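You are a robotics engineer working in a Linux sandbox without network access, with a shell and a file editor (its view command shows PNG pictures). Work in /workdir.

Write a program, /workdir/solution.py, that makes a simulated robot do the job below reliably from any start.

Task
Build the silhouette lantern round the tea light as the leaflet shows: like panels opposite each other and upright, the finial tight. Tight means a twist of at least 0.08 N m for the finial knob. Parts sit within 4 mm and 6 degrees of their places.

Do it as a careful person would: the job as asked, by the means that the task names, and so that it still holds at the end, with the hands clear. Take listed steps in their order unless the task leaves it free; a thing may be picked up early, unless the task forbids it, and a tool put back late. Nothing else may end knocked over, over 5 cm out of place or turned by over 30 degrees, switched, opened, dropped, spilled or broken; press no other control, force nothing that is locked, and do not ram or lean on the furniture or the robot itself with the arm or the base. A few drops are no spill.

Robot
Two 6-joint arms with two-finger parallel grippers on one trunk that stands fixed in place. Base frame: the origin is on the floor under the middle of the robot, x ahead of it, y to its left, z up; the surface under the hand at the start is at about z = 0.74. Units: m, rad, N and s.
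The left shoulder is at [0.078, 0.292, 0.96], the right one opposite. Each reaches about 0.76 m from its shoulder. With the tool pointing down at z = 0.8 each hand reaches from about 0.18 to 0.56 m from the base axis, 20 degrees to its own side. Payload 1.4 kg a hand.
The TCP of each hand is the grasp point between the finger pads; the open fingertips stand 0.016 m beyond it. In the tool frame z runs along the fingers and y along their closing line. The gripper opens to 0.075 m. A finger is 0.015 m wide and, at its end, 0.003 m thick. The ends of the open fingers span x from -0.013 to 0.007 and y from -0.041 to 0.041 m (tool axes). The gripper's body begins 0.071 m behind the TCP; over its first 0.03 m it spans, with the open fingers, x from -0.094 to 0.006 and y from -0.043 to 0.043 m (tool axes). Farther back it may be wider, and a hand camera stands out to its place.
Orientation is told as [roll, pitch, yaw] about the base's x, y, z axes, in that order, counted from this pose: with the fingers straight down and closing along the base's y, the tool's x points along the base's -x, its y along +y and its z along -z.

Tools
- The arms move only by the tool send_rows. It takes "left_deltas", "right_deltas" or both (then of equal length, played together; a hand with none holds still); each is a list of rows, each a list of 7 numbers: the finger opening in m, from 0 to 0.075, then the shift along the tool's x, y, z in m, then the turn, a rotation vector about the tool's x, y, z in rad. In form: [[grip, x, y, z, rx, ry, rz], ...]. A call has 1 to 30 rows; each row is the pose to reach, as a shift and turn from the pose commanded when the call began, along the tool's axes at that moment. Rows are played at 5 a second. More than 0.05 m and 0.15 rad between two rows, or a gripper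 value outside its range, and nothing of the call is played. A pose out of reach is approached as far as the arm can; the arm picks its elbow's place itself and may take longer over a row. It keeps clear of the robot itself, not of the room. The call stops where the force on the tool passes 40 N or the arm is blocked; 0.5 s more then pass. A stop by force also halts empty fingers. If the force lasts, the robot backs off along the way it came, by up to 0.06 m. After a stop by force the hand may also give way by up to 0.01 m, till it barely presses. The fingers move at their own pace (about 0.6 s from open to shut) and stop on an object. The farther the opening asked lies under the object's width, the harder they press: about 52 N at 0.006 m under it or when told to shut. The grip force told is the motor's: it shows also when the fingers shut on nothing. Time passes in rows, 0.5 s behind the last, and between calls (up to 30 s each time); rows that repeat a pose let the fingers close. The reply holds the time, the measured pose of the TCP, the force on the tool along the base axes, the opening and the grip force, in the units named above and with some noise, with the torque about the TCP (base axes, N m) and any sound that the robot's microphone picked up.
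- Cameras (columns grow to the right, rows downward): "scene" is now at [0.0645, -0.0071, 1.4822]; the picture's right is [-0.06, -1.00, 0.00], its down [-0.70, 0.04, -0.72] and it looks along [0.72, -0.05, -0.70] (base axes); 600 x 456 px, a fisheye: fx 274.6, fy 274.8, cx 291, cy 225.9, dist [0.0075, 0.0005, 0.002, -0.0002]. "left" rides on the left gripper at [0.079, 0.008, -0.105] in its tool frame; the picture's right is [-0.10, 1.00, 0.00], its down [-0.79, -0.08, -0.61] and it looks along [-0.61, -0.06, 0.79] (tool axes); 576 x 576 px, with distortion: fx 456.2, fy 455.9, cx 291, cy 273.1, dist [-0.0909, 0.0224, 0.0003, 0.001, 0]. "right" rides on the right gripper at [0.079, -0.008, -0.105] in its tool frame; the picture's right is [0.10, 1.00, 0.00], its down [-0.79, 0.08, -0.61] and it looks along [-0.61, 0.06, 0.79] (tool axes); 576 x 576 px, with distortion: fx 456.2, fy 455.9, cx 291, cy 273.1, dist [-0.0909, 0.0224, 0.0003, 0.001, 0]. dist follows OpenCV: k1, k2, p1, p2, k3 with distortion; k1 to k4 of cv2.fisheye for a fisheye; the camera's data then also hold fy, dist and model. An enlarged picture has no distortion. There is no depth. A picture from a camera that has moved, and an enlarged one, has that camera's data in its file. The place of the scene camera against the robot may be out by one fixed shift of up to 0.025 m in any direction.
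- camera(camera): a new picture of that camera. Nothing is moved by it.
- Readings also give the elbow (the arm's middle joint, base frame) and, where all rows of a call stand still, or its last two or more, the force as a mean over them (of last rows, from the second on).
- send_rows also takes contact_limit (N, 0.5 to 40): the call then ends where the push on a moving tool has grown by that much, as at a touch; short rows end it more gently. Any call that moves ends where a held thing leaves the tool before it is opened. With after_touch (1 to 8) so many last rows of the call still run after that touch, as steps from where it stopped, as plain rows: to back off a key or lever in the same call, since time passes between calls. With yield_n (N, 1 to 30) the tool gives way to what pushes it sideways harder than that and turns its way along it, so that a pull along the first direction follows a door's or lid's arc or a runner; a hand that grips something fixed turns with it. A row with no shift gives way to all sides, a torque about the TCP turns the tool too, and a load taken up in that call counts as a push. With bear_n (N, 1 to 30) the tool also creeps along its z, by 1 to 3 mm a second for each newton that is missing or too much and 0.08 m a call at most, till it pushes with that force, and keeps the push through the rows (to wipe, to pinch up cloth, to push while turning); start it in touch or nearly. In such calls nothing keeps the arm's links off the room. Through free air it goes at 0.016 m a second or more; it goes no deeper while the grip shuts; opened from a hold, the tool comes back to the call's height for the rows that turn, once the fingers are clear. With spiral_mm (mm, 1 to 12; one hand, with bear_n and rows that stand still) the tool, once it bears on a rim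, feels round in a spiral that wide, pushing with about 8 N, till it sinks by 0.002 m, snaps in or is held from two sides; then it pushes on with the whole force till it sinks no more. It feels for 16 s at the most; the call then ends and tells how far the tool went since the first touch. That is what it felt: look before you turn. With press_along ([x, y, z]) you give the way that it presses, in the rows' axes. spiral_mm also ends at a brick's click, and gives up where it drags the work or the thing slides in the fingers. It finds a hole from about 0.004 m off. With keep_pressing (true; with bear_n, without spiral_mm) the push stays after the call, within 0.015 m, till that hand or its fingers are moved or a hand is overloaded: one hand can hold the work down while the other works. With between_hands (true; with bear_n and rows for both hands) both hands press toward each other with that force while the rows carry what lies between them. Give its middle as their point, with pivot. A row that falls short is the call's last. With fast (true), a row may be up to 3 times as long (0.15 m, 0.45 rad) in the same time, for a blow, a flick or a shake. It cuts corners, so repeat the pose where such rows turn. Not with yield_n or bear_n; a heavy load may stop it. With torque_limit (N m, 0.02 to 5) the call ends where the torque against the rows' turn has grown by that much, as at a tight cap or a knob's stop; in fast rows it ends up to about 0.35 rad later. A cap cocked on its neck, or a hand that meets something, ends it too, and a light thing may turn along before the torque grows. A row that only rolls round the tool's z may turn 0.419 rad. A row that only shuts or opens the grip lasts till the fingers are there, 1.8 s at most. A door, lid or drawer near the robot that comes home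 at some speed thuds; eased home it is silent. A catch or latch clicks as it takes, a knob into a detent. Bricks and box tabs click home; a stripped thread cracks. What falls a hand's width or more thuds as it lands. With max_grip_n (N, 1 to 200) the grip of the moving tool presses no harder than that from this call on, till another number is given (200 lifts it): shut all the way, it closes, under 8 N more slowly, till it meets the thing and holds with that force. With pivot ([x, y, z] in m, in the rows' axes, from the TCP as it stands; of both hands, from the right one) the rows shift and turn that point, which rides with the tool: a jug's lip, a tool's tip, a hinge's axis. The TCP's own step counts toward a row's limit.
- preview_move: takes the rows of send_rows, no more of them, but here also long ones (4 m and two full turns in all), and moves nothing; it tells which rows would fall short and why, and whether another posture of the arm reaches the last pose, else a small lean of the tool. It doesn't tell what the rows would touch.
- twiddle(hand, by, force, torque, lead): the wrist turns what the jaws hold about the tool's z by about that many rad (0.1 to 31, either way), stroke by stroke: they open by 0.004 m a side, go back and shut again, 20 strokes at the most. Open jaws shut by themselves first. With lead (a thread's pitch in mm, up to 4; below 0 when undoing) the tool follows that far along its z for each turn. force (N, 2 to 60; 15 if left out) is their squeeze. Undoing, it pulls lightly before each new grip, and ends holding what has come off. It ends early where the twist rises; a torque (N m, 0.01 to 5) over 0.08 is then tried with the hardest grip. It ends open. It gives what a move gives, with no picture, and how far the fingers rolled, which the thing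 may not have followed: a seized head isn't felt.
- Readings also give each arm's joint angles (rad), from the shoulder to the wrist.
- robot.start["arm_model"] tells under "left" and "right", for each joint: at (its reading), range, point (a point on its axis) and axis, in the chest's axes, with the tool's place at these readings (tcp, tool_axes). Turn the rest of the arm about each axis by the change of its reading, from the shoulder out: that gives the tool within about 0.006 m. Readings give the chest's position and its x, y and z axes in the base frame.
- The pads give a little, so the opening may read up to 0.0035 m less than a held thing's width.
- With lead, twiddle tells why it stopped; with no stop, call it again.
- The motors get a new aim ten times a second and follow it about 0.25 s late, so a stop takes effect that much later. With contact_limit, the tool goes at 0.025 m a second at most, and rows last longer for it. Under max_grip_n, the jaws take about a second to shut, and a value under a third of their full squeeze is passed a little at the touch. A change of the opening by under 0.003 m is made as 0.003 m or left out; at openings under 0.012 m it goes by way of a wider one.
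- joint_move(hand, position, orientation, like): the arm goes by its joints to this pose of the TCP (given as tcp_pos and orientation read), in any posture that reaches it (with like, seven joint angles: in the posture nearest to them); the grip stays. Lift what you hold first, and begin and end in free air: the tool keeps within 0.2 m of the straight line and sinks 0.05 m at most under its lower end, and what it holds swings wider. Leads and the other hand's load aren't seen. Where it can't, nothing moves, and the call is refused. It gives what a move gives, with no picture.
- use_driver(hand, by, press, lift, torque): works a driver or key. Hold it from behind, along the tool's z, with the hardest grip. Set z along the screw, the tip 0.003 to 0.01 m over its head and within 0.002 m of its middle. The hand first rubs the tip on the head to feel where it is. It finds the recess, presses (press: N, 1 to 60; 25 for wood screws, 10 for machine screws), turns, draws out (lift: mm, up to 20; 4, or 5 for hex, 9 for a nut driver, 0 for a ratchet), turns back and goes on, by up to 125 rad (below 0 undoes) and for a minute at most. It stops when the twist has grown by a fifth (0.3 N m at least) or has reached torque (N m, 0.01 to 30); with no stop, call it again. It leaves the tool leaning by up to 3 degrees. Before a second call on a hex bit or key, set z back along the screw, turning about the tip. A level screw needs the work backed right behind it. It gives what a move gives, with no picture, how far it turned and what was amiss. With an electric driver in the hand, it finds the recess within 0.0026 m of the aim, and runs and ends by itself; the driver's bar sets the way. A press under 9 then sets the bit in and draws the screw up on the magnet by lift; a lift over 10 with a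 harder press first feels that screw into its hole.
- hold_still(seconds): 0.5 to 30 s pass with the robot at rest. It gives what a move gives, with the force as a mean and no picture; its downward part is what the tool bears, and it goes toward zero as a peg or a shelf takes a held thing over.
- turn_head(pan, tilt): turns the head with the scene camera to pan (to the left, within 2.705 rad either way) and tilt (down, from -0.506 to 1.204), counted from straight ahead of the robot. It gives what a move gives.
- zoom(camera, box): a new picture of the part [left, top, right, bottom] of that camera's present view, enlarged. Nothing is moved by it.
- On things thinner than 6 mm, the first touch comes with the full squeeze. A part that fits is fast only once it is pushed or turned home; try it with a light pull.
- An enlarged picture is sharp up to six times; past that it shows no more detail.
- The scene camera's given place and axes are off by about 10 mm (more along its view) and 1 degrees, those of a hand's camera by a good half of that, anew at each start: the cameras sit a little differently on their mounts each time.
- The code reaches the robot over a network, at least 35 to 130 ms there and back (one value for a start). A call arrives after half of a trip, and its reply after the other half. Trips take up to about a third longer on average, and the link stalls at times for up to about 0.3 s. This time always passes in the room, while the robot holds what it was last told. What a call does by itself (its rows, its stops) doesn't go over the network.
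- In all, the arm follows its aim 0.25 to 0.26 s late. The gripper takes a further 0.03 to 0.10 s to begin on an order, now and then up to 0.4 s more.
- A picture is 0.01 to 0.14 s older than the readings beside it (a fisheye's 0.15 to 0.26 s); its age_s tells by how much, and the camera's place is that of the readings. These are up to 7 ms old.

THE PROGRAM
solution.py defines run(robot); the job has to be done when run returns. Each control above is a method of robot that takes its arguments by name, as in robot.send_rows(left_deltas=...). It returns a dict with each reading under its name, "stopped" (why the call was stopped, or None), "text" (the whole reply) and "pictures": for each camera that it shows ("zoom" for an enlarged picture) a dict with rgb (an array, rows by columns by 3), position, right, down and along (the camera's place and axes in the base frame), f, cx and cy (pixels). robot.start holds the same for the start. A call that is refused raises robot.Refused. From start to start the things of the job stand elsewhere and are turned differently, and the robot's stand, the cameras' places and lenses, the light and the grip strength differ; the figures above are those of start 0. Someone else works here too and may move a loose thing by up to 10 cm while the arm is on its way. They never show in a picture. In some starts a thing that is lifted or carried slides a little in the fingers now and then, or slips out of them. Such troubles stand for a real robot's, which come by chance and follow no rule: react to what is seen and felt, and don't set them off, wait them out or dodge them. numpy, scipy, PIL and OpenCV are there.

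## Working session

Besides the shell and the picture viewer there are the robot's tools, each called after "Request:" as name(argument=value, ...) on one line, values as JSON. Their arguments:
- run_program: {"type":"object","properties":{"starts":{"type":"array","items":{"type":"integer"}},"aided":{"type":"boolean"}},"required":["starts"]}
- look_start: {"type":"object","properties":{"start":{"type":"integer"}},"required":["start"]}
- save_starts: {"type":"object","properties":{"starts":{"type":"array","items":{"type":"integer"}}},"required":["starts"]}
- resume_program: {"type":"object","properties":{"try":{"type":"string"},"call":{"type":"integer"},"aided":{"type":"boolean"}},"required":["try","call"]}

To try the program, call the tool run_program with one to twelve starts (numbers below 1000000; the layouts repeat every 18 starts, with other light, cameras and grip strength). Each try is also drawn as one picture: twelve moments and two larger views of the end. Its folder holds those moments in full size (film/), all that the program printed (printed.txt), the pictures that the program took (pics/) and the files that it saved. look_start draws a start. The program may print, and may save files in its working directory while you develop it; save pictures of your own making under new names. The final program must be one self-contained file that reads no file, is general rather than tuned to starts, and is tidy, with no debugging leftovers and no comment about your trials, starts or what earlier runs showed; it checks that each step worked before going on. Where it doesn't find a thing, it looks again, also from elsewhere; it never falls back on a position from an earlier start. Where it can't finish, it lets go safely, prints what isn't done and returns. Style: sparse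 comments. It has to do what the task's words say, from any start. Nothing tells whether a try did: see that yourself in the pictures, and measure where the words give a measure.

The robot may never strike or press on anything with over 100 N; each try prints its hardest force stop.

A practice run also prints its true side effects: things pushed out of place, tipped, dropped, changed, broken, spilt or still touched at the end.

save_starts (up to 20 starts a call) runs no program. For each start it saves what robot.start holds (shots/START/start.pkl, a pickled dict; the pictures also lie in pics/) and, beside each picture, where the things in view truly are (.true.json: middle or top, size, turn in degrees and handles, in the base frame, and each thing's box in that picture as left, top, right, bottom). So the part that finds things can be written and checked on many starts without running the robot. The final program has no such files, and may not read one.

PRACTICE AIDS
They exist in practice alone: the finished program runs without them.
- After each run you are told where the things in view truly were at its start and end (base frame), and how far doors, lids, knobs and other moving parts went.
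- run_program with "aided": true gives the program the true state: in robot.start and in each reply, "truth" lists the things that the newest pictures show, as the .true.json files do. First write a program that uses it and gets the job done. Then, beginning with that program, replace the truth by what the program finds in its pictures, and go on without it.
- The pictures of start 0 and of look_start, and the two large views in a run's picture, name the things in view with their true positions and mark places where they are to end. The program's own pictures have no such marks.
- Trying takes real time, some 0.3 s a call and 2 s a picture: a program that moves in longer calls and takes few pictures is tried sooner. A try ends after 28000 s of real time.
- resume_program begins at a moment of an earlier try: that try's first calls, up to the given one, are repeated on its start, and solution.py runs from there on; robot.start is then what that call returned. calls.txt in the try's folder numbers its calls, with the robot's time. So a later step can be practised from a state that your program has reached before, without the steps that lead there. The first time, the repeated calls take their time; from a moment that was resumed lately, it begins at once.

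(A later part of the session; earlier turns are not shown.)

```bash
cd /workdir && cat src/i_carry.py src/j_run.py
```

```text
# ---------------------------------------------------------------- taking, handing over and setting down

class Handler(Finder):
    def spot(self, arm, part):
        """Finds a part from the hand that hovers over it or holds it."""
        view, before = arm.view(corners_of(part), 0.018), part.T
        spread = part.kind.play if part.parent else part.kind.slack
        lines = [span(2.6 * s, step) if s > 2 * step else [0] for s, step in zip(spread * MM, (0.0012,) * 3 + (0.014,) * 3)]
        if part.kind is KINDS["panel"]:
            lines[0], lines[3] = span(0.006, 0.002), span(0.12, 0.02)
        part.T = before @ inv(part.world()) @ seek([view], part, self.bodies(), part.world() @ grid(*lines))[0]
        support = self.measure([view], {part: spread}, 0.002)
        note("spot", part.name, support, twist_of(inv(before) @ part.T) * 1000)
        if support < 0.45:
            part.T, part.doubtful = before, not part.parent
            raise Failed("the %s isn't where it was" % part.name)

    def take(self, part, uses):
        """Has a hand hold the part for one of its uses; tells the arm and that use's place."""
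        if part.lying:
            self.right(part, uses)
        for arm in self.arms:
            if arm.load is part:
                poses, place = self.best_use(self.open_room(arm, part), part, inv(part.T), uses)[1]
                break
        else:
            part.T, part.parent, part.seat = part.world(), None, None
            arm, R, grip, (poses, place) = self.plan(part, uses, self.arms)
            self.pick(arm, part, R, grip)
        self.set_errand(arm, [P @ inv(part.T) for P in poses])
        return arm, place

    def pick(self, arm, part, R, grip):
        part.T = part.T @ R
        self.picks.append((arm, part.T @ grip))
        arm.set_grip(part.kind.wide, max_grip_n=part.kind.force)
        above = part.headroom(part.T @ grip) * EZ
        self.go(arm, nudged(part.T @ grip, above))
        self.spot(arm, part)
        self.grasp(arm, part, part.kind, grip, above)
        arm.rise(part.kind.rise + 0.005)
        self.get_clear(arm, 2 * MM)

    def grasp(self, arm, part, kind, grip, above):
        """Comes down on a part from above, shuts the fingers on it and takes it for the hand's load."""
        goal = part.world() @ grip
        arm.reach(nudged(goal, above), 2.5 * MM)
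        arm.reach(goal, 1.5 * MM)
        miss, there = twist_of(inv(arm.hand.T) @ goal), np.linalg.norm(gap(arm.hand.T, goal)[:3]) < 0.009
        if there:
            arm.set_grip(0)
            arm.play([], rest=3)
        note("take", arm.name, np.round(np.arcsin(grip[0, 2]) / DEG), miss * 1000, arm.width)
        if not there or not max(kind.width - 0.006, 0.0006) < arm.width < kind.width + 0.002:
            arm.set_grip(kind.wide)
            arm.slide(nudged(arm.hand.T, above))
            raise Failed("the fingers don't get hold of the " + part.name)
        part.T = twist(miss if part.shape is ROOF else miss * [1, 0, 1, 0, 1, 0]) @ inv(grip)
        part.parent, arm.load, arm.girth = arm.hand, part, kind.width

    def release(self, arm):
        arm.relax()
        part = arm.unload()
        arm.set_grip(part.kind.free)
        arm.rise(part.headroom(arm.hand.T))

    def get_clear(self, arm, margin=0.012):
        if arm.grip == 0 and not arm.load:
            arm.set_grip(min(arm.width + 0.015, OPEN))
        for _ in range(6):
            if self.room(arm).clearance(arm.q) < margin:
                arm.rise(0.02)

    def right(self, part, uses):
        """Takes a lying part from the side. A long one is handed to the other hand, which takes it from the top;
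        a short one, or one that can't be handed over, is set down in the open."""
        holds = {arm: self.holds_for(arm, part, uses) if part.shape in (POST, PANEL) else [] for arm in self.arms}
        if not part.parent:
            try:
                giver, R, grip, _ = self.plan(part, [([], None)], [arm for arm in self.arms if holds[self.other(arm)]])
            except Failed:
                giver, R, grip, _ = self.plan(part, [([], None)], self.arms)
            self.pick(giver, part, R, grip)
        giver, = [arm for arm in self.arms if arm.load is part]
        self.spot(giver, part)
        meeting = self.meeting(giver, holds[self.other(giver)])
        if meeting is None:
            self.set_down(giver)
            raise Failed("the %s is to be taken anew" % part.name)
        self.hand_over(giver, *meeting)

    def holds_for(self, arm, part, uses):
        """The best few grips from the top with which an arm could fit a part, and their costs."""
        room, stand_in = self.open_room(arm, part), Part(part.name, part.T)
        holds = [(cost + self.best_use(room, stand_in, grip, uses)[0], grip) for cost, grip in stand_in.kind.holds]
        return sorted((hold for hold in holds if hold[0] < np.inf), key=lambda hold: hold[0])[:8]

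    def meeting(self, giver, holds):
        """Joint positions of the giver, a turn of its load and the other hand's grip, at which both are at ease."""
        part, taker, rng = giver.load, self.other(giver), np.random.default_rng()
        kind, best = KINDS[part.name], (np.inf, None)
        own, room = Room(giver, self.things + [self.trunk]), self.open_room(taker, part)
        for _ in range(500 * bool(holds)):
            x, y, z, yaw, lean, roll = rng.uniform([0.25, -0.1, 0.88, -2, 0, -0.8], [0.45, 0.15, 1.05, 0.3, 1.4, 0.8])
            T = pose([x, y * giver.side, z], upright(yaw * giver.side, lean) @ turn(roll * EX))
            q = giver.joints(T, margin=0.15)
            if q is None or own.clearance(q) < 0.035:
                continue
            P, near = T @ part.T, Room(taker, [Frame(T, shape=giver.hand.shape)])
            for (cost, grip), R in product(holds, kind.turns):
                H, cost = P @ R @ grip, cost + own.trouble(T, giver.width)
                if cost < best[0] and H[:3, 2] @ unit(H[:3, 3] - taker.points[1]) > 0.2:
                    cost += room.troubles([H, nudged(H, 0.06 * P[:3, 2])], kind.wide)
                    apart = near.clearance(taker.joints(H), kind.wide) if cost < best[0] else 0
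                    if apart > 0.012 and cost + 0.06 / apart < best[0]:
                        best = cost + 0.06 / apart, (q, R, grip)
        note("meeting", best[0], best[1] and giver.tool(best[1][0])[:3, 2:].T)
        return best[1]

    def hand_over(self, giver, q, R, grip):
        part, taker = giver.load, self.other(giver)
        kind, wide = KINDS[part.name], part.kind.wide
        self.park(taker)
        self.travel(giver, q)
        self.spot(giver, part)
        grip, up = R @ grip, part.world()[:3, 2]
        above = part.headroom(part.world() @ grip, up) * up
        taker.set_grip(kind.wide, max_grip_n=kind.force)
        self.travel(taker, taker.joints(nudged(part.world() @ grip, above)))
        for _ in range(2):
            taker.reach(nudged(part.world() @ grip, above), 2.5 * MM)
            if not self.locate(taker, taker.view(corners_of(part), 0.018), part, 0.008):
                raise Failed("the %s isn't seen in the other hand" % part.name)
            note("meet", part.support, gap(taker.tool(taker.q), taker.hand.T) * 1000)
            taker.learn(False)
        self.grasp(taker, part, kind, grip, above)
        part.T, part.lying, giver.load = part.T @ R, False, None
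        giver.set_grip(wide)
        giver.slide(giver.hand.T @ pose(-0.04 * EZ))
        self.park(giver)

    def set_down(self, arm):
        """Sets the load down on a free spot of the board: a short part as upright as can be, a long one
        flat and pointing ahead."""
        part, rng, best = arm.load, np.random.default_rng(), (np.inf, None)
        room, corners = self.open_room(arm, part), np.vstack(part.shape.pieces)
        for _ in range(4000):
            x, y, yaw, lean = rng.uniform([*(0.04 - BOARD_HALF), -2, -0.6], [*(BOARD_HALF - 0.04), 2, 0.9])
            P = pose(R=upright(yaw, lean)) @ part.T
            P[:3, 3] = apply(self.area[0], [x, y, -(corners @ P[2, :3]).min()]) - P[:3, :3] @ corners.mean(0) * [1, 1, 0]
            tilt, T = np.arccos(P[2, 2].clip(-1, 1)), P @ inv(part.T)
            if part.shape in (POST, PANEL):
                fault = abs(P[2, 2]) + 0.2 * (1 - P[0, 2])
            else:
                fault = tilt if tilt < 0.45 else 1.3 + abs(P[2, 2]) + 0.3 * P[0, 2]
            cost = 10 * fault + 5 * abs(P[1, 3])
            if cost < best[0] and off_the_board(T, part.kind.free):
                cost += 0.03 / max(room.distance(placed(part.shape, P)) - 0.01, 1e-6)
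                if cost < best[0]:
                    best = min(best, (cost + room.troubles([T, nudged(T, 0.05 * EZ)], part.kind.free), P), key=lambda b: b[0])
        if best[0] > 100:
            raise Failed("no place to set the %s down" % part.name)
        note("set down", best[0], best[1][:3, 3] * 1000, best[1][:3, 2])
        self.go(arm, nudged(best[1], 0.05 * EZ) @ inv(part.T))
        arm.push(nudged(best[1], -2 * MM * EZ), 10, ANY, -EZ, ANY)
        self.release(arm)


# ---------------------------------------------------------------- the job

class Step:
    def __init__(self, name, fit, *place, figure=None):
        self.name, self.fit, self.place, self.figure = name, fit, place, figure
        self.part, self.failures = None, 0

    def __str__(self):
        return "%s %s" % (self.figure, self.name) if self.figure else self.name


class Job(Fitter):
    def __init__(self, robot):
        super().__init__(robot)
        self.steps = [Step("tea light", self.fit_light),
                      *(Step("post", self.fit_post, corner) for corner in CORNERS),
                      *(Step("panel", self.fit_panel, side, figure="fir") for side in (EX, -EX)),
                      *(Step("panel", self.fit_panel, side, figure="butterfly") for side in (EY, -EY)),
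                      Step("roof", self.fit_roof), Step("finial", self.fit_finial)]

    def pending(self):
        return [step for step in self.steps if step.part is None or not step.part.fitted]

    def prepare(self):
        self.first_survey()
        for arm in self.arms:
            self.park(arm)
            if not arm.calibrate():
                self.travel(arm, arm.wide)
                if not arm.calibrate():
                    raise Failed("the %s hand's camera doesn't show its fingers" % arm.name)
        for arm in self.arms:
            self.tune(arm)
            note("tuned", len(arm.sightings), arm.lash, arm.errors * 1000)
        self.trunk.T = pose(np.mean([arm.errors[6:9] for arm in self.arms], 0))

    def attempt(self, step):
        """Fits the part in the hand, else one that has fallen, as long as there is hope for that, else the next in line."""
        def order(part):
            x, y, _ = part.world()[:3, 3] - self.base.T[:3, 3]
            return part.parent is None, part.stands == (step.failures < 6), -y if step.name == "post" else -x

        for arm in self.arms:
            if arm.load and (arm.load.name != step.name or step.failures == 5):
                self.set_down(arm)
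        part = min(self.loose(step.name, step.figure), key=order)
        step.fit(part, *step.place)
        step.part, self.picks = part, []

    def recover(self):
        for arm in self.arms:
            self.get_clear(arm)
        self.survey()

    def build(self):
        troubled = False
        while self.pending():
            step = self.pending()[0]
            try:
                if troubled:
                    self.recover()
                self.attempt(step)
                troubled = False
            except (Failed, self.robot.Refused) as trouble:
                note("TROUBLE", str(trouble))
                troubled, step.failures = True, step.failures + 1
                if step.failures == 9:
                    raise

    def leave(self):
        """Sets down what the hands hold and takes them away from the work."""
        for arm in self.arms:
            for action in (self.get_clear, self.set_down) * bool(arm.load) + (self.get_clear, self.park):
                try:
                    action(arm)
                except (Failed, self.robot.Refused) as trouble:
                    print("The %s arm: %s." % (arm.name, trouble))


def run(robot):
    job = Job(robot)
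    try:
        job.prepare()
        job.build()
    except (Failed, robot.Refused) as trouble:
        print("Stopped: %s. Not fitted: %s." % (trouble, ", ".join(map(str, job.pending()))))
    job.leave()
```

```bash
cd /workdir && cat src/i_fit.py
```

```text
# ---------------------------------------------------------------- fitting the parts

class Fitter(Handler):
    def bring(self, arm, place, points):
        """Carries the load to a pose over its place and measures it there."""
        part = arm.load
        self.go(arm, place @ inv(part.T))
        self.watch(arm, apply(place, points))
        self.see(arm)

    def see(self, arm, free=None):
        self.look(corners_of(arm.load), free, arm.load)
        if arm.load.support < 0.4:
            raise Failed("the %s isn't seen in the hand" % arm.load.name)

    def line_up(self, arm, place, point, tolerance, tries=3):
        """Holds the load at a pose, till a point of it is seen within tolerance of where it belongs."""
        for _ in range(tries):
            arm.reach(place @ inv(arm.load.T), tolerance, apply(arm.load.T, point), 5)
            self.see(arm)
            miss = apply(arm.load.world(), point) - apply(place, point)
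            note("line up", miss * 1000, gap(place, arm.load.world())[3:] * 1000, arm.load.support)
            if np.abs(miss * [1, 1, 0.5]).max() < tolerance:
                break

    def lift(self, arm, place, height):
        arm.rise(height - gap(place, arm.load.world())[2])

    def inspect(self, arm, points, free, good, held=None):
        """Looks, if need be from several sides, till what is seen passes a test."""
        tried, expected = [], {body: body.T for body in free}
        for _ in range(3):
            for body in free:
                body.T = expected[body]
            if tried:
                self.watch(arm, points, tried)
            tried.append(self.other(arm).q)
            self.look(points, free, held)
            if good():
                return True
        return False

    def confirm(self, arm, part, place, spread):
        def sits():
            miss = gap(place, part.T)
            note("confirm", part.name, part.support, miss * 1000)
            return part.support > 0.4 and np.linalg.norm(miss[:3]) < 3.5 * MM and np.linalg.norm(miss[3:]) < 5 * DEG

        part.T = place
        part.fitted = self.inspect(arm, corners_of(part), {part: spread}, sits)
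        if part.fitted or part.support > 0.6:
            part.T, part.seat = inv(self.base.T) @ part.T, inv(self.base.T) @ place
            part.parent, part.doubtful = self.base, False
        if not part.fitted:
            raise Failed("the %s doesn't sit in its place" % part.name)

    def verify(self, arm, free):
        """Makes sure that these parts are still in the lantern; one that isn't has to be found and fitted anew."""
        points = np.vstack([corners_of(part) for part in free])
        if not self.inspect(arm, points, free, lambda: min(part.support for part in free) > 0.42):
            lost = min(free, key=lambda part: part.support)
            lost.fitted, self.things = False, [b for b in self.things if lost not in b.chain()]
            raise Failed("the %s isn't seen in its place" % lost.name)

    def stir(self, arm, place, radius, force):
        """Feels round with the load while it bears down, so that it can drop into a place that is just beside it."""
        ring = [nudged(place, [radius * np.cos(a), radius * np.sin(a), 0]) for a in np.arange(13) * np.pi / 6]
        arm.press([P @ inv(arm.load.T) for P in ring + [place]], arm.load.T[:3, 3], -force * EZ)

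    def fit_light(self, light):
        arm, seat = self.take(light, light_uses(self.base.T))
        self.bring(arm, nudged(seat, 0.03 * EZ), lathe([(19, 0), (19, 18)], 6))

        def seated():
            self.see(arm)
            miss = gap(seat, light.world())
            note("light down", miss * 1000)
            return miss[2] < 4.2 * MM and np.linalg.norm(miss[:2]) < 2.5 * MM

        for radius in (2, 3, 4, 3):
            self.line_up(arm, nudged(seat, 0.011 * EZ), ANY, 1.2 * MM)
            arm.push(nudged(seat, -MM * EZ), 5, ANY, -EZ, ANY)
            if not seated():
                self.stir(arm, nudged(seat, 2 * MM * EZ), radius * MM, 0.5)
                if not seated():
                    self.lift(arm, seat, 0.012)
                    continue
            self.release(arm)
            return self.confirm(arm, light, seat, [2, 2, 2, 40, 40, 0.1])
        raise Failed("the tea light doesn't go into the ring")

    def fit_post(self, post, corner):
        """Sets a corner of the tilted post into the socket's corner, and rights it from there."""
        arm, (socket, way) = self.take(post, post_uses(self.base.T, corner))
        low, ahead = 5.7 * MM * way, socket[:3, :3] @ unit(way)

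        def offset(tag):
            """How far the low corner stands beyond its place, towards the two walls and up (mm)."""
            self.see(arm)
            P = inv(socket) @ post.world()
            note(tag, (apply(P, low) - low) * (way + EZ) * 1000, turn_of(P) * 1000, post.support)
            return (apply(P, low) - low) * (way + EZ) / MM

        def push(aim, tilt, rows, force, start):
            arm.push(nudged(post_pose(socket, way, 0, 0, tilt), socket[:3, :3] @ (aim * (way + EZ)) * MM), rows, low, force, start)

        sink, weight = 3, 2
        for _ in range(6):
            self.bring(arm, post_pose(socket, way, 3.5, 20), box((-6, 6), (-6, 6), (-20, 0, 20, 50)))
            self.line_up(arm, post_pose(socket, way, 3.5, 5), low, 2 * MM)
            aim, force = np.array([0.5, 0.5, -sink]), -1.2 * EZ
            push(aim - [4, 4, 0], POST_TILT, 4, force, ANY)
            for last in (False, False, True):
                for side in (0.6, -0.6, 0):
                    force, start = 2 * unit(ahead + side * np.cross(EZ, ahead)) - 0.5 * EZ, force
                    push(aim, POST_TILT, 3, force, start)
                beyond = offset("corner")
                inside = beyond[2] < -3.3
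                short, aim[2] = (beyond[:2] < -0.95) & ~inside, min(aim[2], beyond[2])
                if last or beyond[:2].max() > 2.5 or not short.any() and beyond[2] < -1.5:
                    break
                aim += [*(2 * short), -1.5 * (not short.any())]
            if beyond[:2].max() < 2.5 and (inside or beyond[:2].min() > -2.5):
                force, start = 1.2 * ahead - weight * EZ, force
                push(aim - 2 * EZ, 0, 10, force, start)
                push(-21 * EZ, 0, 6, -2.5 * EZ, force)
                if offset("down")[2] < -16:
                    self.release(arm)
                    return self.confirm(arm, post, nudged(socket, -0.02 * EZ), [0.5, 0.5, 2, 30, 30, 0.2])
                weight = min(weight + 1.5, 5)
            else:
                sink = np.clip(sink + (1.5 if beyond[:2].max() > 2.5 else -1), 1, 7)
            self.lift(arm, socket, 0.02)
        raise Failed("the post doesn't go into its socket")

    def fit_panel(self, panel, side):
        """Hooks the tilted panel's low corner into the first post's groove, levels it, swings its other edge
        into the second groove and lets it down."""
        arm, slot = self.take(panel, panel_uses(self.base.T, side))
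        posts = [b for b in self.things if b.shape is POST]
        posts = [min(posts, key=lambda p: np.linalg.norm(p.world()[:3, 3] - apply(slot, s * SOCKET * EX))) for s in (-1, 1)]
        first, back = -32.5 * MM * EX, -0.8 * slot[:3, 0]
        loose = {post: [0.3, 0.3, 0.1, 30, 30, 0.2] for post in posts}

        def offsets(tag):
            """How far each edge stands from the middle of its post's top, along the panel and across it (mm)."""
            self.see(arm, loose)
            tops = np.array([apply(inv(panel.world()) @ post.world(), 108 * MM * EZ) for post in posts]) / MM
            note(tag, apply(inv(slot) @ panel.world(), first) * 1000, "tops", *tops[:, :2], np.array([b.support for b in [panel] + posts]))
            return np.abs(tops[:, 0]) - 32.5, tops[:, 1]

        def hook():
            self.line_up(arm, panel_pose(slot, -26, 0, 93, 12), first, 1.5 * MM)
            arm.carry(panel_pose(slot, -26, 0, 81, 12))
            arm.push(panel_pose(slot, -33, 0, 81, 12), 4, first, back, ANY)
            for _ in range(4):
                along, across = offsets("hook")
                if 1 < along[0] < 4.5 and abs(across[0]) < 1.8:
                    return True
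                if along[0] < 4.5 or abs(across[0]) > 5:
                    return False
                arm.push(panel_pose(slot, -33.5, 6 * np.sign(across[0]), 81, 12), 7, first, back)
                arm.push(panel_pose(slot, -35, 0, 81, 12), 5, first, back)

        def centred(z):
            """With one edge in its groove, wipes the other over its post's face till the post drops onto it."""
            for _ in range(5):
                along, across = offsets("centre")
                inside = (along > 1) & (along < 5) & (np.abs(across) < np.where(along < 4.4, 3, 1.6))
                if inside.all():
                    return True
                free = inside.argmin()
                if not inside.any() or along[free] < 4.5 or abs(across[free]) > 6:
                    return False
                side = 1 if free else -1
                x = np.clip(-0.5 * side - 0.5 * (apply(inv(slot), panel.world()[:3, 3])[0] / MM + 0.5 * side), -1.5, 1.5)
                level = panel_pose(slot, x - 32.5, 0, z)
                for swing in (4.5 * DEG * side * np.sign(across[free]), 0):
                    arm.slide(swung(level, apply(level, side * first), swing * EZ) @ inv(panel.T), 1.5 * MM)

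        def lower():
            arm.push(panel_pose(slot, -36, 0, 78), 10, first, back)
            for x, z in ((-33, 76), (-32.5, 45)):
                arm.carry(panel_pose(slot, x, 0, z))
                if not centred(z):
                    return False
            arm.carry(panel_pose(slot, -32.5, 0, 0))
            self.see(arm, loose)
            return gap(slot, panel.world())[2] < 6 * MM

        for _ in range(6):
            self.bring(arm, panel_pose(slot, -26.5, 0, 102, 12), box((-32, 0, 32), (0,), (-20, 0, 30)))
            if hook() and lower():
                self.release(arm)
                return self.confirm(arm, panel, slot, [0.03, 1, 2, 30, 10, 10])
            self.lift(arm, slot, 0.102)
            self.verify(arm, loose)
        raise Failed("the panel doesn't go into its grooves")

    def fit_roof(self, roof):
        arm, seat = self.take(roof, roof_uses(self.base.T))
        self.bring(arm, nudged(seat, 0.025 * EZ), box((-46, 46), (-46, 46), (0, 8)))
        for radius in (2, 4, 5, 5):
            self.line_up(arm, nudged(seat, 0.012 * EZ), ANY, 1.2 * MM)
            arm.push(nudged(seat, -MM * EZ), 5, ANY, -1.5 * EZ, ANY)
            self.stir(arm, nudged(seat, -MM * EZ), radius * MM, 2)
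            self.see(arm)
            miss = gap(seat, roof.world())
            note("roof round", miss * 1000)
            if miss[2] + 0.05 * np.abs(miss[3:5]).sum() < 3 * MM:
                self.release(arm)
                return self.confirm(arm, roof, seat, [2, 2, 2, 30, 30, 30])
        raise Failed("the roof doesn't go over the posts")

    def start_finial(self, finial, roof):
        """Sets the finial on the stud and gives it a first turn."""
        arm, top = self.take(finial, finial_uses(roof.world() @ pose(STUD_TOP * EZ)))
        loose = {roof: [2, 2, 0.5, 5, 5, 30]}

        def at(height, angle):
            return pose(apply(roof.world(), (STUD_TOP + height * MM) * EZ), top[:3, :3] @ turn(angle * EZ))

        def clear():
            return min(finial.support, roof.support) > 0.55

        def seated(tag):
            miss = apply(inv(roof.world()), finial.world()[:3, 3]) - STUD_TOP * EZ
            note(tag, miss * 1000, twist_of(roof.T) * 1000, finial.support, roof.support)
            return np.linalg.norm(miss[:2]) < 1.1 * MM and miss[2] < -0.4 * MM

        def stroke(start, end, force):
            arm.press([at(-1.5, a) @ inv(finial.T) for a in np.linspace(start, end, 13)[1:]], finial.T[:3, 3], -force * EZ)

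        def caught():
            """Once turned, the finial may hold the roof: it is only lifted again where it is plainly off the stud."""
            with suppress(Failed):
                stroke(0.7, -0.7, 2)
                if self.inspect(arm, corners_of(finial), loose, clear, finial) and not seated("turned"):
                    stroke(-0.7, 0.9, 0)
                    return False
            return True

        for _ in range(8):
            self.bring(arm, at(15, 0.7), lathe([(11, -20), (11, 0), (13, 15)], 6))
            if not self.inspect(arm, corners_of(finial), loose, clear, finial):
                raise Failed("the finial isn't seen over the roof")
            self.line_up(arm, at(3.5, 0.7), ANY, 0.7 * MM)
            arm.push(at(-3, 0.7), 4, ANY, -EZ, ANY)
            if self.inspect(arm, corners_of(finial), loose, clear, finial) and seated("down") and caught():
                if arm.load:
                    self.release(arm)
                finial.seat, finial.parent, finial.doubtful = pose(STUD_TOP * EZ), roof, False
                finial.T = nudged(finial.seat, -1.2 * MM * EZ)
                return
            self.lift(arm, at(0, 0), 0.015)
        raise Failed("the finial doesn't go on the stud")

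    def stroke_range(self, room, hold, middle):
        """The angles between which the hand can turn round the finial with ease."""
        def easy(angle):
            q = room.arm.joints(hold(angle), margin=0.1)
            return q is not None and q[2] > 0.65 and room.clearance(q, KINDS["finial"].wide) > 0.02

        ends = [middle, middle]
        for k, step in enumerate((0.1, -0.1)):
            while abs(ends[k] - middle) < 1.45 and easy(middle) and easy(ends[k] + step):
                ends[k] += step
        return ends

    def plan_strokes(self, finial, roof):
        """The arm, the grip and the middle angle that allow long strokes with little lean."""
        options = []
        for arm in self.arms:
            room = Room(arm, [b for b in self.things if b not in (finial, roof)])
            bearing = np.arctan2(*(finial.world()[:3, 3] - arm.points[0])[1::-1])
            for cost, grip in finial.kind.holds:
                def hold(angle, height=0):
                    return pose(finial.world()[:3, 3] + height * EZ, turn(angle * EZ)) @ grip

                for middle in bearing + np.array([0, -0.4, 0.4]):
                    ends = self.stroke_range(room, hold, middle)
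                    trouble = room.trouble(hold(middle, 0.04), finial.kind.wide) + 0.1 * abs(middle - bearing)
                    options.append((cost + trouble + 2 * (ends[1] - ends[0]), arm, grip, middle, ends))
        return min(options, key=lambda option: option[0])[1:]

    def fit_finial(self, finial):
        """Screws the finial down in strokes, till the fingers slip on it at a twist well above the one asked."""
        roof, = self.parts("roof")
        if finial.parent is not roof:
            self.start_finial(finial, roof)
        arm, grip, angle, ends = self.plan_strokes(finial, roof)
        free = {roof: [2, 2, 0.5, 5, 5, 30], finial: [0.3, 0.3, 0.6, 1, 1, 0.1]}

        def axis(a, centre=None):
            x, y, z = finial.world()[:3, 3]
            return pose([x, y, z] if centre is None else [*centre[:2, 3], z], turn(a * EZ))

        self.set_errand(arm, [axis(a) @ grip for a in np.linspace(*ends, 5)])
        arm.set_grip(finial.kind.wide)
        self.go(arm, nudged(axis(angle) @ grip, 0.035 * EZ))
        self.watch(arm, np.r_[corners_of(finial), corners_of(roof)])
        self.verify(arm, free)
        arm.reach(nudged(axis(angle) @ grip, 0.035 * EZ), 2.5 * MM)
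        arm.slide(axis(angle) @ grip)
        room = Room(arm, [b for b in self.things if b not in (finial, roof)], self.other(arm))
        ends = self.stroke_range(room, lambda a: axis(a) @ grip, angle)
        note("ends", arm.name, np.round(np.arcsin(grip[0, 2]) / DEG), angle, *ends)
        force = 26
        for _ in range(int(60 / max(ends[0] - ends[1], 0.8))):
            arm.follow(arm.path([axis(a) @ grip for a in np.linspace(angle, ends[0], 18)[1:]]))
            self.verify(arm, free)
            note("regrip", gap(arm.hand.T, axis(ends[0]) @ grip)[:3] * 1000, (finial.T[:3, 3] - STUD_TOP * EZ) * 1000, twist_of(roof.T) * 1000, finial.support, roof.support)
            arm.reach(axis(ends[0]) @ grip, 1.8 * MM)
            arm.set_grip(0, max_grip_n=force)
            held, depth, twists = inv(arm.hand.T) @ axis(ends[0]), (STUD_TOP - finial.T[2, 3]) / MM, [0, 0]
            for piece in np.array_split(np.linspace(*ends, 25)[1:], 6 if depth > 5.5 else 1):
                arm.press([axis(a, self.base.T) @ inv(held) for a in piece], held[:3, 3], -EZ)
                angle = piece[-1]
                twists.append(arm.reply[arm.name + "_moment"][2])
                if depth > 5.5 and min(twists[-2:]) > np.median(arm.idle_twists or 0.12) + 0.11:
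                    note("tight", np.array(twists), np.median(arm.idle_twists or 0.12))
                    return self.leave_finial(arm, finial, roof, free)
            note("stroke", arm.width, np.array(twists))
            if depth < 5.5:
                arm.idle_twists.append(twists[-1])
            force = min(force + 5 * (depth > 6.8), 40)
            arm.relax()
            arm.set_grip(finial.kind.wide)
        raise Failed("the finial doesn't get tight")

    def leave_finial(self, arm, finial, roof, free):
        """The posts have play in their sockets: stands the lantern straight before letting go."""
        def askew(shift, angle):
            miss = gap(roof.world(), self.base.T @ roof.seat) * [1, 1, 0, 0, 0, 1]
            note("straighten", miss * 1000)
            return miss * (np.linalg.norm(miss[:2]) > shift * MM or abs(miss[5]) > angle * DEG)

        arm.relax()
        for _ in range(3):
            self.look(corners_of(roof), free)
            miss = askew(1.5, 1.5)
            if not miss.any():
                break
            arm.slide(nudged(swung(arm.hand.T, roof.world()[:3, 3], miss[3:]), miss[:3]))
        arm.relax()
        arm.set_grip(finial.kind.wide)
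        arm.rise(0.035)
        self.verify(arm, free)
        if askew(3.3, 5).any():
            raise Failed("the lantern doesn't stand straight")
        finial.fitted = True
```

```bash
cd /workdir && cat src/h_survey.py src/h_tumble.py
```

```text
# ---------------------------------------------------------------- finding the kit with the scene camera

def panorama(robot, f=1250.0):
    """One sharp pinhole picture of the work area, put together from enlarged parts."""
    lens = robot.camera(camera="scene")["pictures"]["scene"]
    eye = told_pose(lens)
    P = apply(inv(eye), box((150, 720), (-540, 540), (750,)))
    low, high = (P[:, :2] / P[:, 2:]).min(0), (P[:, :2] / P[:, 2:]).max(0)
    rgb = np.zeros((*((high - low) * f).astype(int)[::-1], 3), np.uint8)
    for rows in np.array_split(np.arange(rgb.shape[0]), 2):
        for columns in np.array_split(np.arange(rgb.shape[1]), 4):
            xy = np.stack(np.meshgrid(columns, rows), -1) / f + low
            rim = xy[::len(rows) // 2 - 1, ::len(columns) // 2 - 1].reshape(-1, 2)
            corners = framing(lens, eye, apply(eye, np.c_[rim, np.ones(len(rim))]), 0.008)
            tile = robot.zoom(camera="scene", box=corners)["pictures"]["zoom"]
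            at = [xy[..., 1] * tile["f"] + tile["cy"], xy[..., 0] * tile["f"] + tile["cx"]]
            for k in range(3):
                rgb[rows[:, None], columns, k] = ndi.map_coordinates(tile["rgb"][..., k], at, order=1, mode="nearest")
    return dict(tile, rgb=rgb, f=f, cx=-low[0] * f, cy=-low[1] * f)


@lru_cache(3)
def colour_masks(view):
    r, g, b = np.moveaxis(view.soft ** 2, -1, 0)
    red, blue = r / g, b / g
    green = (red < 0.86) & (g > 24)
    level = np.median(g[green]) if green.mean() > 0.02 else 0.6 * np.median(g)
    plain, warm = (np.abs(red - 1.03) < 0.16) & (blue > 0.75), (red > 0.8) & (blue < 0.4)
    black = np.maximum(r, g) < 0.4 * level
    return {"green": green, "grey": plain & (g > 0.5 * level), "white": plain & (g > 1.3 * level), "black": black,
            "paper": plain & (g > 1.6 * level), "lit": ~black, "warm": warm, "copper": red > 1.6, "rosy": red > 1.3,
            "brass": warm & (np.abs(red - 1.32) < 0.3)}


def rim_of(mask):
    """Pixels on the outline of the mask's largest patch."""
    labels, count = ndi.label(ndi.binary_opening(mask, iterations=2))
    if count == 0:
        return np.zeros((0, 2))
    patch = ndi.binary_fill_holes(labels == 1 + np.bincount(labels.ravel())[1:].argmax())
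    return np.argwhere(patch & ~ndi.binary_erosion(patch))[:, ::-1].astype(float)


def ground(view, uv, height):
    origin, rays = view.eye.world()[:3, 3], view.rays(uv)
    return origin + rays * (height - origin[2]) / rays[..., 2:]


def find_board(view):
    """The board's pose. The view's camera is set right so that the board lies level."""
    rim, told = rim_of(colour_masks(view)["green"])[::8], view.eye.T
    if len(rim) < 100:
        return None
    rim = rim[(np.c_[rim, np.ones(len(rim))] @ ConvexHull(rim).equations.T).max(1) > -6]
    middle = np.mean(np.percentile(ground(view, rim, BOARD_TOP), [2, 98], axis=0), 0)

    def board(x):
        return pose(middle + [x[6], x[7], 0], turn(x[8] * EZ))

    def misses(x):
        view.eye.T = nudged(told, x[:6])
        beyond = (np.abs(apply(inv(board(x)), ground(view, rim, BOARD_TOP))[:, :2]) - BOARD_HALF).max(1)
        return np.r_[beyond / MM, x[:6] / 0.015, x[8] / 0.01]

    x = np.zeros(9)
    for scale in (3, 1):
        x = least_squares(misses, x, loss="cauchy", f_scale=scale, x_scale=0.01).x
    return board(x) if (np.abs(misses(x)) < 2).mean() > 0.7 else None


def find_leaflet(view, board):
    """The leaflet stands behind the board: a slab that leans back from its white front edge."""
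    white = colour_masks(view)["white"].copy()
    uv = np.argwhere(white)
    P = apply(inv(board), ground(view, uv[:, ::-1], TABLE_TOP))
    white[tuple(uv[(P[:, 0] < BOARD_HALF[0]) | (np.abs(P[:, 1]) > BOARD_HALF[1] + 0.05)].T)] = False
    rim = ground(view, rim_of(ndi.binary_closing(white, iterations=3)), TABLE_TOP)
    if len(rim) < 300:
        return Frame(board @ pose([0.19, 0, 0], turn(15 * DEG * EY)), shape=LEAFLET)
    hull = rim[ConvexHull(rim[:, :2]).vertices]
    a, b = max(zip(hull, np.roll(hull, -1, 0)), key=lambda edge: edge[0][1] - edge[1][1])
    R = turn(np.arctan2(b[0] - a[0], a[1] - b[1]) * EZ)
    along = (rim - a) @ R[:, 1]
    return Frame(pose(a + R[:, 1] * (along.min() + along.max()) / 2, R @ turn(15 * DEG * EY)), shape=LEAFLET)


def covered(view, bodies):
    mask = Image.new("1", tuple(view.size))
    for body in bodies:
        for piece in body.shape.pieces:
            P = apply(body.world(), piece)
            uv = view.pixels(P[apply(inv(view.eye.world()), P)[:, 2] > 0.02])
            if len(uv) > 2:
                ImageDraw.Draw(mask).polygon([tuple(p) for p in uv[ConvexHull(uv, qhull_options="QJ").vertices]], 1)
    return np.array(mask)


def colour_share(view, mask, look, points):
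    uv = view.pixels(points)
    at = np.clip(uv.astype(int), 0, view.size - 1)
    return np.minimum((mask[at[..., 1], at[..., 0]] * view.holds(uv, 0)).mean(-1) / look[2], 1)


def within(area, spots):
    """Which spots lie on or round the board, and before the leaflet."""
    on, behind = (apply(inv(T), spots) for T in area)
    return (np.abs(on[..., :2]) < BOARD_HALF + 0.12).all(-1) & ((behind[..., 0] < -0.01) | (np.abs(behind[..., 1]) > 0.24))


def likely_poses(view, masks, looks, rest, area, count=10):
    """Where on and round the board the colours suit a thing that rests in this way."""
    xs, ys = (span(half + 0.11, 0.004) for half in BOARD_HALF)
    spots = apply(area[0], np.stack(np.meshgrid(xs, ys, [0], indexing="ij"), -1)[:, :, 0])
    yaws, shares, found = np.arange(0, max(rest.period, 1e-6), 3 * rest.step), [], []
    for yaw in yaws:
        share = within(area, spots)
        for look in looks:
            share = share * colour_share(view, masks[look[0]], look, spots[:, :, None] + apply(rest.T, look[1]) @ turn(yaw * EZ).T)
        shares.append(ndi.gaussian_filter(share, 0.7))
    shares = np.array(shares)
    while len(found) < count and shares.max() > 0.35:
        k, i, j = np.unravel_index(shares.argmax(), shares.shape)
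        found.append(pose(spots[i, j], turn(yaws[k] * EZ)))
        shares[max(k - 1, 0):k + 2, np.linalg.norm(spots - spots[i, j], axis=-1) < 0.014] = 0
    return found


def in_sight(view, points, body, bodies):
    origin = view.eye.world()[:3, 3]
    free = [ray_hits(origin, points, b, 2 * MM) > 1 for b in bodies if body not in b.chain()]
    return np.all(free + [view.holds(view.pixels(points))], 0)


def likeness(view, body, bodies):
    """How well a body that has just been fitted shows in colours and edges, from 0 to 1."""
    look = LOOKS[body.shape][0]
    points = apply(body.world(), look[1])
    shown = in_sight(view, points, body, bodies)
    share = colour_share(view, colour_masks(view)[look[0]], look, points[shown]) if shown.mean() > 0.25 else 0
    hits, seen = body.shares.get(view, (0, 0))
    return share ** 0.5 * (seek([view], body, bodies, body.world()[None], 1.2)[1] * seen + hits) / (2 * seen + 24)


def search(view, body, area, known):
    """Moves the body to where it shows best among the known bodies; says whether that is well enough."""
    explained, best = covered(view, [b for b in known if body not in b.chain()]), (0.43, body.T, False)
    masks = {name: np.where(explained, 0.2 + 0.1 * mask, mask) for name, mask in colour_masks(view).items()}
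    shifts = grid(span(0.009, 0.0015), span(0.009, 0.0015), [0], [0], [0], [0])
    for rest in RESTS[body.shape]:
        bodies = known + [body] + [Frame(np.eye(4), parent=body, shape=stand) for stand in [rest.stand] if stand]
        for spot in likely_poses(view, masks, LOOKS[body.shape], rest, area):
            trials = []
            for yaw in span(min(4 * rest.step, rest.period / 2), rest.step):
                body.T = spot @ pose(R=turn(yaw * EZ)) @ rest.T
                trials.append(seek([view], body, bodies, shifts @ body.T, 1.2))
            body.T, body.spread = max(trials, key=lambda t: t[1])[0], rest.spread * MM
            fit([view], bodies, 0.002, [(view, body)])
            body.spread = None
            best = max(best, (likeness(view, body, bodies), body.T, True), key=lambda t: t[0])
    body.quality, body.T, found = best
    return found


def figure_of(views, panel, bodies):
    """How well the better of the figures matches a panel's pattern of paper and metal, and its name."""
    cells, scores = box(range(-24, 25, 2), (0,), range(16, 78, 2)), dict.fromkeys(FIGURES, 0)
    for view in views:
        shown = cells[in_sight(view, apply(panel.world(), cells), panel, bodies)]
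        if len(shown) > 100:
            blue = view.colours(view.pixels(apply(panel.world(), shown)))[:, 2]
            x, _, z = np.rint(np.abs(shown) / MM).astype(int).T
            for name, corners in FIGURES.items():
                paper = Image.new("L", (30, 86), 1)
                ImageDraw.Draw(paper).polygon(corners, 0)
                paper = np.array(paper)[z, x]
                scores[name] += ((paper - paper.mean()) * (blue - blue.mean())).sum() / (blue.std() + 0.01)
    return max((score, name) for name, score in scores.items())


class Surveyor(Bench):
    def parts(self, name):
        return [b for b in self.things if isinstance(b, Part) and b.name == name]

    def overview(self):
        for arm in self.arms:
            self.travel(arm, arm.wide)
        return View(panorama(self.robot), self.head)

    def known(self):
        return [b for b in self.bodies() if b.shape not in (BOARD, LEAFLET)]

    def find_more(self, view, name):
        while len(self.parts(name)) < KINDS[name].count:
            part = Part(name, np.eye(4))
            if not search(view, part, self.area, self.known()):
                break
            part.figure = figure_of([view], part, self.known())[1] if name == "panel" else None
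            note("found", name, part.figure, part.quality, gap(self.base.T, part.T) * 1000)
            self.things.append(part)

    def first_survey(self):
        """Sets up the world from the scene camera: the board, the leaflet, the base and the parts in their stands."""
        for arm in self.arms:
            arm.jump(arm.wide)
        self.base = Frame(np.eye(4), shape=BASE)
        for pan, tilt in ((0, 1.1), (0, 1.0), (0.25, 1.1), (-0.25, 1.1)):
            self.robot.turn_head(pan=pan, tilt=tilt)
            view = View(panorama(self.robot))
            board = find_board(view)
            if board is not None:
                leaflet = find_leaflet(view, board)
                self.head, self.area = view.eye, (board, leaflet.T)
                if search(view, self.base, self.area, self.known()):
                    break
        else:
            raise Failed("the base isn't to be seen")
        self.base.T = squared(self.base.T, np.eye(4), 4)
        self.things = [self.base, Frame(np.eye(4), parent=self.base, shape=HOLES), Frame(board, shape=BOARD), leaflet]
        note("base", self.base.quality, twist_of(self.base.T) * 1000, "leaflet", gap(self.base.T, leaflet.T) * 1000)
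        for name in ("roof", "post", "panel"):
            self.find_more(view, name)
        self.things += [Frame(pose(p.T[:3, 3], level_axes(p.T)), shape=HOLDER) for p in self.parts("panel")]
        feet = np.array([post.T[:3, 3] for post in self.parts("post")])
        if len(feet) > 1:
            along = np.linalg.svd(feet - feet.mean(0))[2][0]
            self.rack = pose(feet.mean(0), turn(np.arctan2(-along[0], along[1]) * EZ))
            self.things.append(Frame(self.rack, shape=RACK))
        self.find_parts(view)

    def find_parts(self, view):
        for name in ("roof", "post", "panel", "tea light", "finial"):
            self.find_more(view, name)
        for post in self.parts("post"):
            if post.parent is None and self.rack is not None and abs(apply(inv(self.rack), post.T[:3, 3])[0]) < 0.006:
                post.T = pose(post.T[:3, 3], self.rack[:3, :3])

    def survey(self):
        """Finds the base and the standing parts anew. Those that weren't there before are in doubt."""
        view, before = self.overview(), self.base.T
        old = [b for b in self.things if isinstance(b, Part) and not b.parent]
        self.things = [b for b in self.things if b not in old]
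        search(view, self.base, self.area, [b for b in self.known() if b is not self.base])
        self.base.T = squared(self.base.T, before, 4)
        note("base moved", self.base.quality, gap(before, self.base.T) * 1000)
        if np.abs(gap(before, self.base.T) * [1, 1, 0, 0, 0, 0.05]).max() < 2 * MM:
            self.base.T = before
        self.find_parts(view)
        for part in self.things:
            if isinstance(part, Part) and not part.parent:
                part.doubtful = not any(p.name == part.name and p.stands and not p.doubtful
                                        and np.linalg.norm(gap(p.T, part.T)[:3]) < 0.008 for p in old)


# ---------------------------------------------------------------- finding parts that have fallen

def colour_odds(view, shape, known):
    """Where a shape's colour shows; in doubt where a known body may hide it."""
    tall = [b for b in known if b.shape not in (BASE, RACK, HOLDER)]
    shown = np.maximum(colour_masks(view)[FALLEN[shape][0]], 0.3 * covered(view, known))
    return np.where(ndi.binary_dilation(covered(view, tall), iterations=3), 0.2, shown)


def tumble(views, shape, known, spots):
    """The pose, of any tilt, at which a shape shows best near these spots of the first view, and its merit.
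    Many guesses improve at random, and the worst give way to the best. A guess is a turn, a centre,
    and by how much the first and the last view disagree."""
    corners, rng = np.vstack(shape.pieces), np.random.default_rng()
    middle, size = (corners.min(0) + corners.max(0)) / 2, np.ptp(corners, axis=0)
    look, ways = FALLEN[shape], [view.eye.world()[:3, 3] - spots.mean(0) for view in views]
    masks, apart = [colour_odds(view, shape, known) for view in views], np.cross(unit(ways[0]), unit(ways[-1])) / 2
    E = outline(corners, DARK * shape.black, step=5 * MM) if shape in (FINIAL, POST) else shape.edges[::2]

    def rated(R, x, soft):
        poses = np.tile(np.eye(4), (len(x), 1, 1))
        poses[:, :3, :3], poses[:, :3, 3] = R, x[:, :3] - R @ middle
        height = (corners @ R[:, 2].T).min(0) + poses[:, 2, 3] - TABLE_TOP
        odds = np.minimum(height, 0) / 0.01 - (x[:, 2] - BOARD_TOP) / 0.25 - (x[:, 3] / 0.025) ** 2 + 0.08 * R[:, 2, 2] ** 3
        merit, edges = np.exp(odds), []
        for view, mask, way, side in zip(views, masks, ways, (1, -1)):
            shifted = poses.copy()
            shifted[:, :3, 3] += side * x[:, 3:] * apart
            share = colour_share(view, mask, look, look[1] @ R.transpose(0, 2, 1) + shifted[:, None, :3, 3])
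            facing = np.minimum(np.linalg.norm(unit(way) @ R * size.min() / size, axis=1) + 0.15, 1)
            merit *= ((0.1 + share) * facing) ** (1 / len(views))
            blur = round(soft * MM * view.f / np.linalg.norm(way) + 0.2)
            edges.append(outline_scores(view, E, shifted, blur) if soft else 1)
        return R, x, poses, merit * np.mean(edges, 0)

    count = 30000
    centres = spots[rng.integers(len(spots), size=count)]
    rays = views[0].eye.world()[:3, 3] - centres
    centres += rays / rays[:, 2:] * (rng.random((count, 1)) ** 2 * 0.14 - 0.015) + rng.normal(size=(count, 3)) * size.max() / 6
    R = Rotation.from_quat(rng.normal(size=(count, 4)) * np.where(rng.random((count, 1)) < 0.2, [0.1, 0.1, 1, 1], 1))
    R, x, poses, merit = rated(R.as_matrix(), np.c_[centres, np.zeros(count)], 0)
    for soft, count in ((0, 600), (2.5, 300), (2.5, 100), (1.3, 40), (0.6, 15)):
        keep = np.repeat(np.argsort(-merit)[:count], 600 // count)
        R, x, poses, merit = rated(R[keep], x[keep], soft)
        for _ in range(15):
            step = rng.normal(size=(600, 7)) * 10 ** rng.uniform(-1.2, 0, (600, 1)) * (rng.random((600, 7)) < 0.6)
            new = rated(R @ Rotation.from_rotvec(0.3 * step[:, 4:]).as_matrix(), x + 0.007 * step[:, :4], soft)
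            better = new[3] > merit
            for old, value in zip((R, x, poses, merit), new):
                old[better] = value[better]
    return poses[merit.argmax()], merit.max()


def search_fallen(view, body, area, known):
    """Like search, for a part that may lie in any way."""
    known = known + [Frame(area[1] @ pose(-8 * MM * EX), shape=LEAFLET), Frame(pose(0.07 * EX), shape=TRUNK)]
    uv = np.argwhere(ndi.binary_opening(colour_odds(view, body.shape, known) > 0.5, iterations=3))[:, ::-1]
    spots = ground(view, uv, BOARD_TOP + 0.01)
    spots = spots[within(area, spots)]
    if len(spots) < 40:
        return False
    body.T, merit = tumble([view], body.shape, known, spots)
    note("tumbled", body.name, merit, corners_of(body).mean(0) * 1000, body.T[2, 2])
    return merit > 0.2


def tenon_sign(views, post, bodies):
    """How plainly the post's grooves end where its foot is taken to be; middling if that is hidden."""
    signs = []
    for view in views:
        side = unit(np.cross(apply(inv(post.world()), view.eye.world()[:3, 3]), EZ))
        strips = np.linspace(-5, 5, 21)[:, None, None] * side + np.r_[5:15, 26:36][:, None] * EZ
        points = apply(post.world(), strips * MM)
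        if in_sight(view, points.reshape(-1, 3), post, bodies).all():
            tones = view.colours(view.pixels(points)).mean(-1)
            change = tones[:, 10:].mean(1) - tones[:, :10].mean(1)
            signs.append(np.abs(change - np.median(change)).mean() / np.median(tones))
    return min(signs, default=0.045)


def settle(views, part, bodies):
    """Decides what a part's outline leaves open: which end is its top, its figure, and its turn about its axis."""
    if part.shape in (POST, PANEL):
        ends, signs = [part.T, part.T @ pose(part.height * EZ, turn(np.pi * EY))], []
        for part.T in ends:
            signs.append(figure_of(views, part, bodies) if part.shape is PANEL else (tenon_sign(views, part, bodies), None))
        note("ends", signs)
        best = max((0, 1), key=lambda k: ends[k][2, 2] if abs(part.T[2, 2]) > 0.95 else signs[k][0])
        part.T, part.figure = ends[best], signs[best][1]
    part.lying = part.T[2, 2] < 0.7 and part.name in LYING
    if part.lying:
        up = part.T[2, :2] * [part.shape is not PANEL, 1]
        part.T = part.T @ pose(R=turn(np.arctan2(-up[0], up[1]) * EZ))


class Finder(Surveyor):
    def two_views(self, part):
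        """Close pictures of a part from two sides."""
        point, views, ways = corners_of(part).mean(0), [], []
        points = point + (corners_of(part) - point)[::1 + len(corners_of(part)) // 16] * 1.2 + 3 * MM * EZ
        places = [(self.unseen(arm, q, points, part), unit(point - apply(arm.tool(q), arm.eye.T[:3, 3])), arm, q)
                  for arm in self.arms for q in self.lookouts(arm, point, (0.23, 0.36))]
        for _ in range(min(5, len(places))):
            places.sort(key=lambda p: p[0] + abs(p[1][2] + 0.85) + 3 * sum(max(0, p[1] @ way - 0.75) for way in ways))
            _, way, arm, q = places.pop(0)
            with suppress(Failed):
                if not arm.load:
                    arm.set_grip(OPEN)
                self.go(arm, arm.tool(q))
                views.append(arm.view(point + box((-50, 50), (-50, 50), (-10, 20)), 0.015))
                views[-1].eye = Frame(arm.eye.world())
                ways.append(way)
            if len(views) == 2:
                return views
        raise Failed("no view of the " + part.name)

    def examine(self, part, known):
        """Finds how a part stands or lies; says whether it shows well."""
        views, guess, found = self.two_views(part), part.T, []
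        tumbled = tumble(views, part.shape, known, corners_of(part).mean(0, keepdims=True))[0]
        eyes = [view.eye.T for view in views]
        for part.T, bonus in ((guess, 0.06 * part.stands), (tumbled, 0)):
            for view, T in zip(views, eyes):
                view.eye.T = T
            free = {view.eye: [2, 2, 0.5, 3, 3, 5] for view in views}
            free[part] = KINDS[part.name].slack if bonus else [3, 3, 3, 50, 50, 50]
            support = self.measure(views, free, 0.007 if bonus else 0.002)
            found.append((support + bonus, part.T, bonus > 0, [view.eye.T for view in views]))
        support, part.T, part.stands, eyes = max(found, key=lambda f: f[0])
        note("examined", part.name, [round(f[0], 2) for f in found], gap(self.base.T, part.T)[:3] * 1000, part.T[2, 2])
        if support < 0.5:
            part.T = guess
            return False
        for view, T in zip(views, eyes):
            view.eye.T = T
        settle(views, part, known)
        part.doubtful = False
        return True

    def sweep(self):
        """Pictures of the whole board: from the head, and then piece by piece from the hands."""
        yield self.overview()
        for x, y in ((0.1, 0.22), (0.1, -0.22), (0.13, 0), (-0.1, 0.2), (-0.1, -0.2)):
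            arm, point = self.arms[y < 0], apply(self.area[0], [x, y, 0])
            patch = point + box((-80, 0, 80), (-80, 0, 80), (20,))
            for q in sorted(self.lookouts(arm, point, (0.25, 0.4)), key=lambda q: self.unseen(arm, q, patch))[:1]:
                self.go(arm, arm.tool(q))
                view = arm.view(patch, 0.05)
                view.eye = Frame(arm.eye.world())
                yield view

    def gather(self, name):
        """Makes sure of all the parts of a kind: examines those in doubt and looks for those that are missing."""
        decoys = []

        def complete():
            for part in self.parts(name):
                if part.doubtful and not self.examine(part, [b for b in self.things if b in self.known() and b is not part]):
                    self.things.remove(part)
                    decoys.append(part)
            return len(self.parts(name)) == KINDS[name].count

        if complete():
            return
        for view in self.sweep():
            known = self.known()
            for find in (search, search_fallen, search_fallen):
                part = Part(name, np.eye(4), stands=find is search, doubtful=True)
                if find(view, part, self.area, known + decoys + self.parts(name)):
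                    self.things.append(part)
                    if complete():
                        return
        self.things += [part for part in decoys if part.stands][:KINDS[name].count - len(self.parts(name))]

    def loose(self, name, figure):
        """The parts of a kind that are yet to be fitted."""
        self.gather(name)
        found = [p for p in self.parts(name) if not p.fitted and p.figure == figure]
        if not found:
            raise Failed("the %s isn't to be seen" % name)
        return found
```

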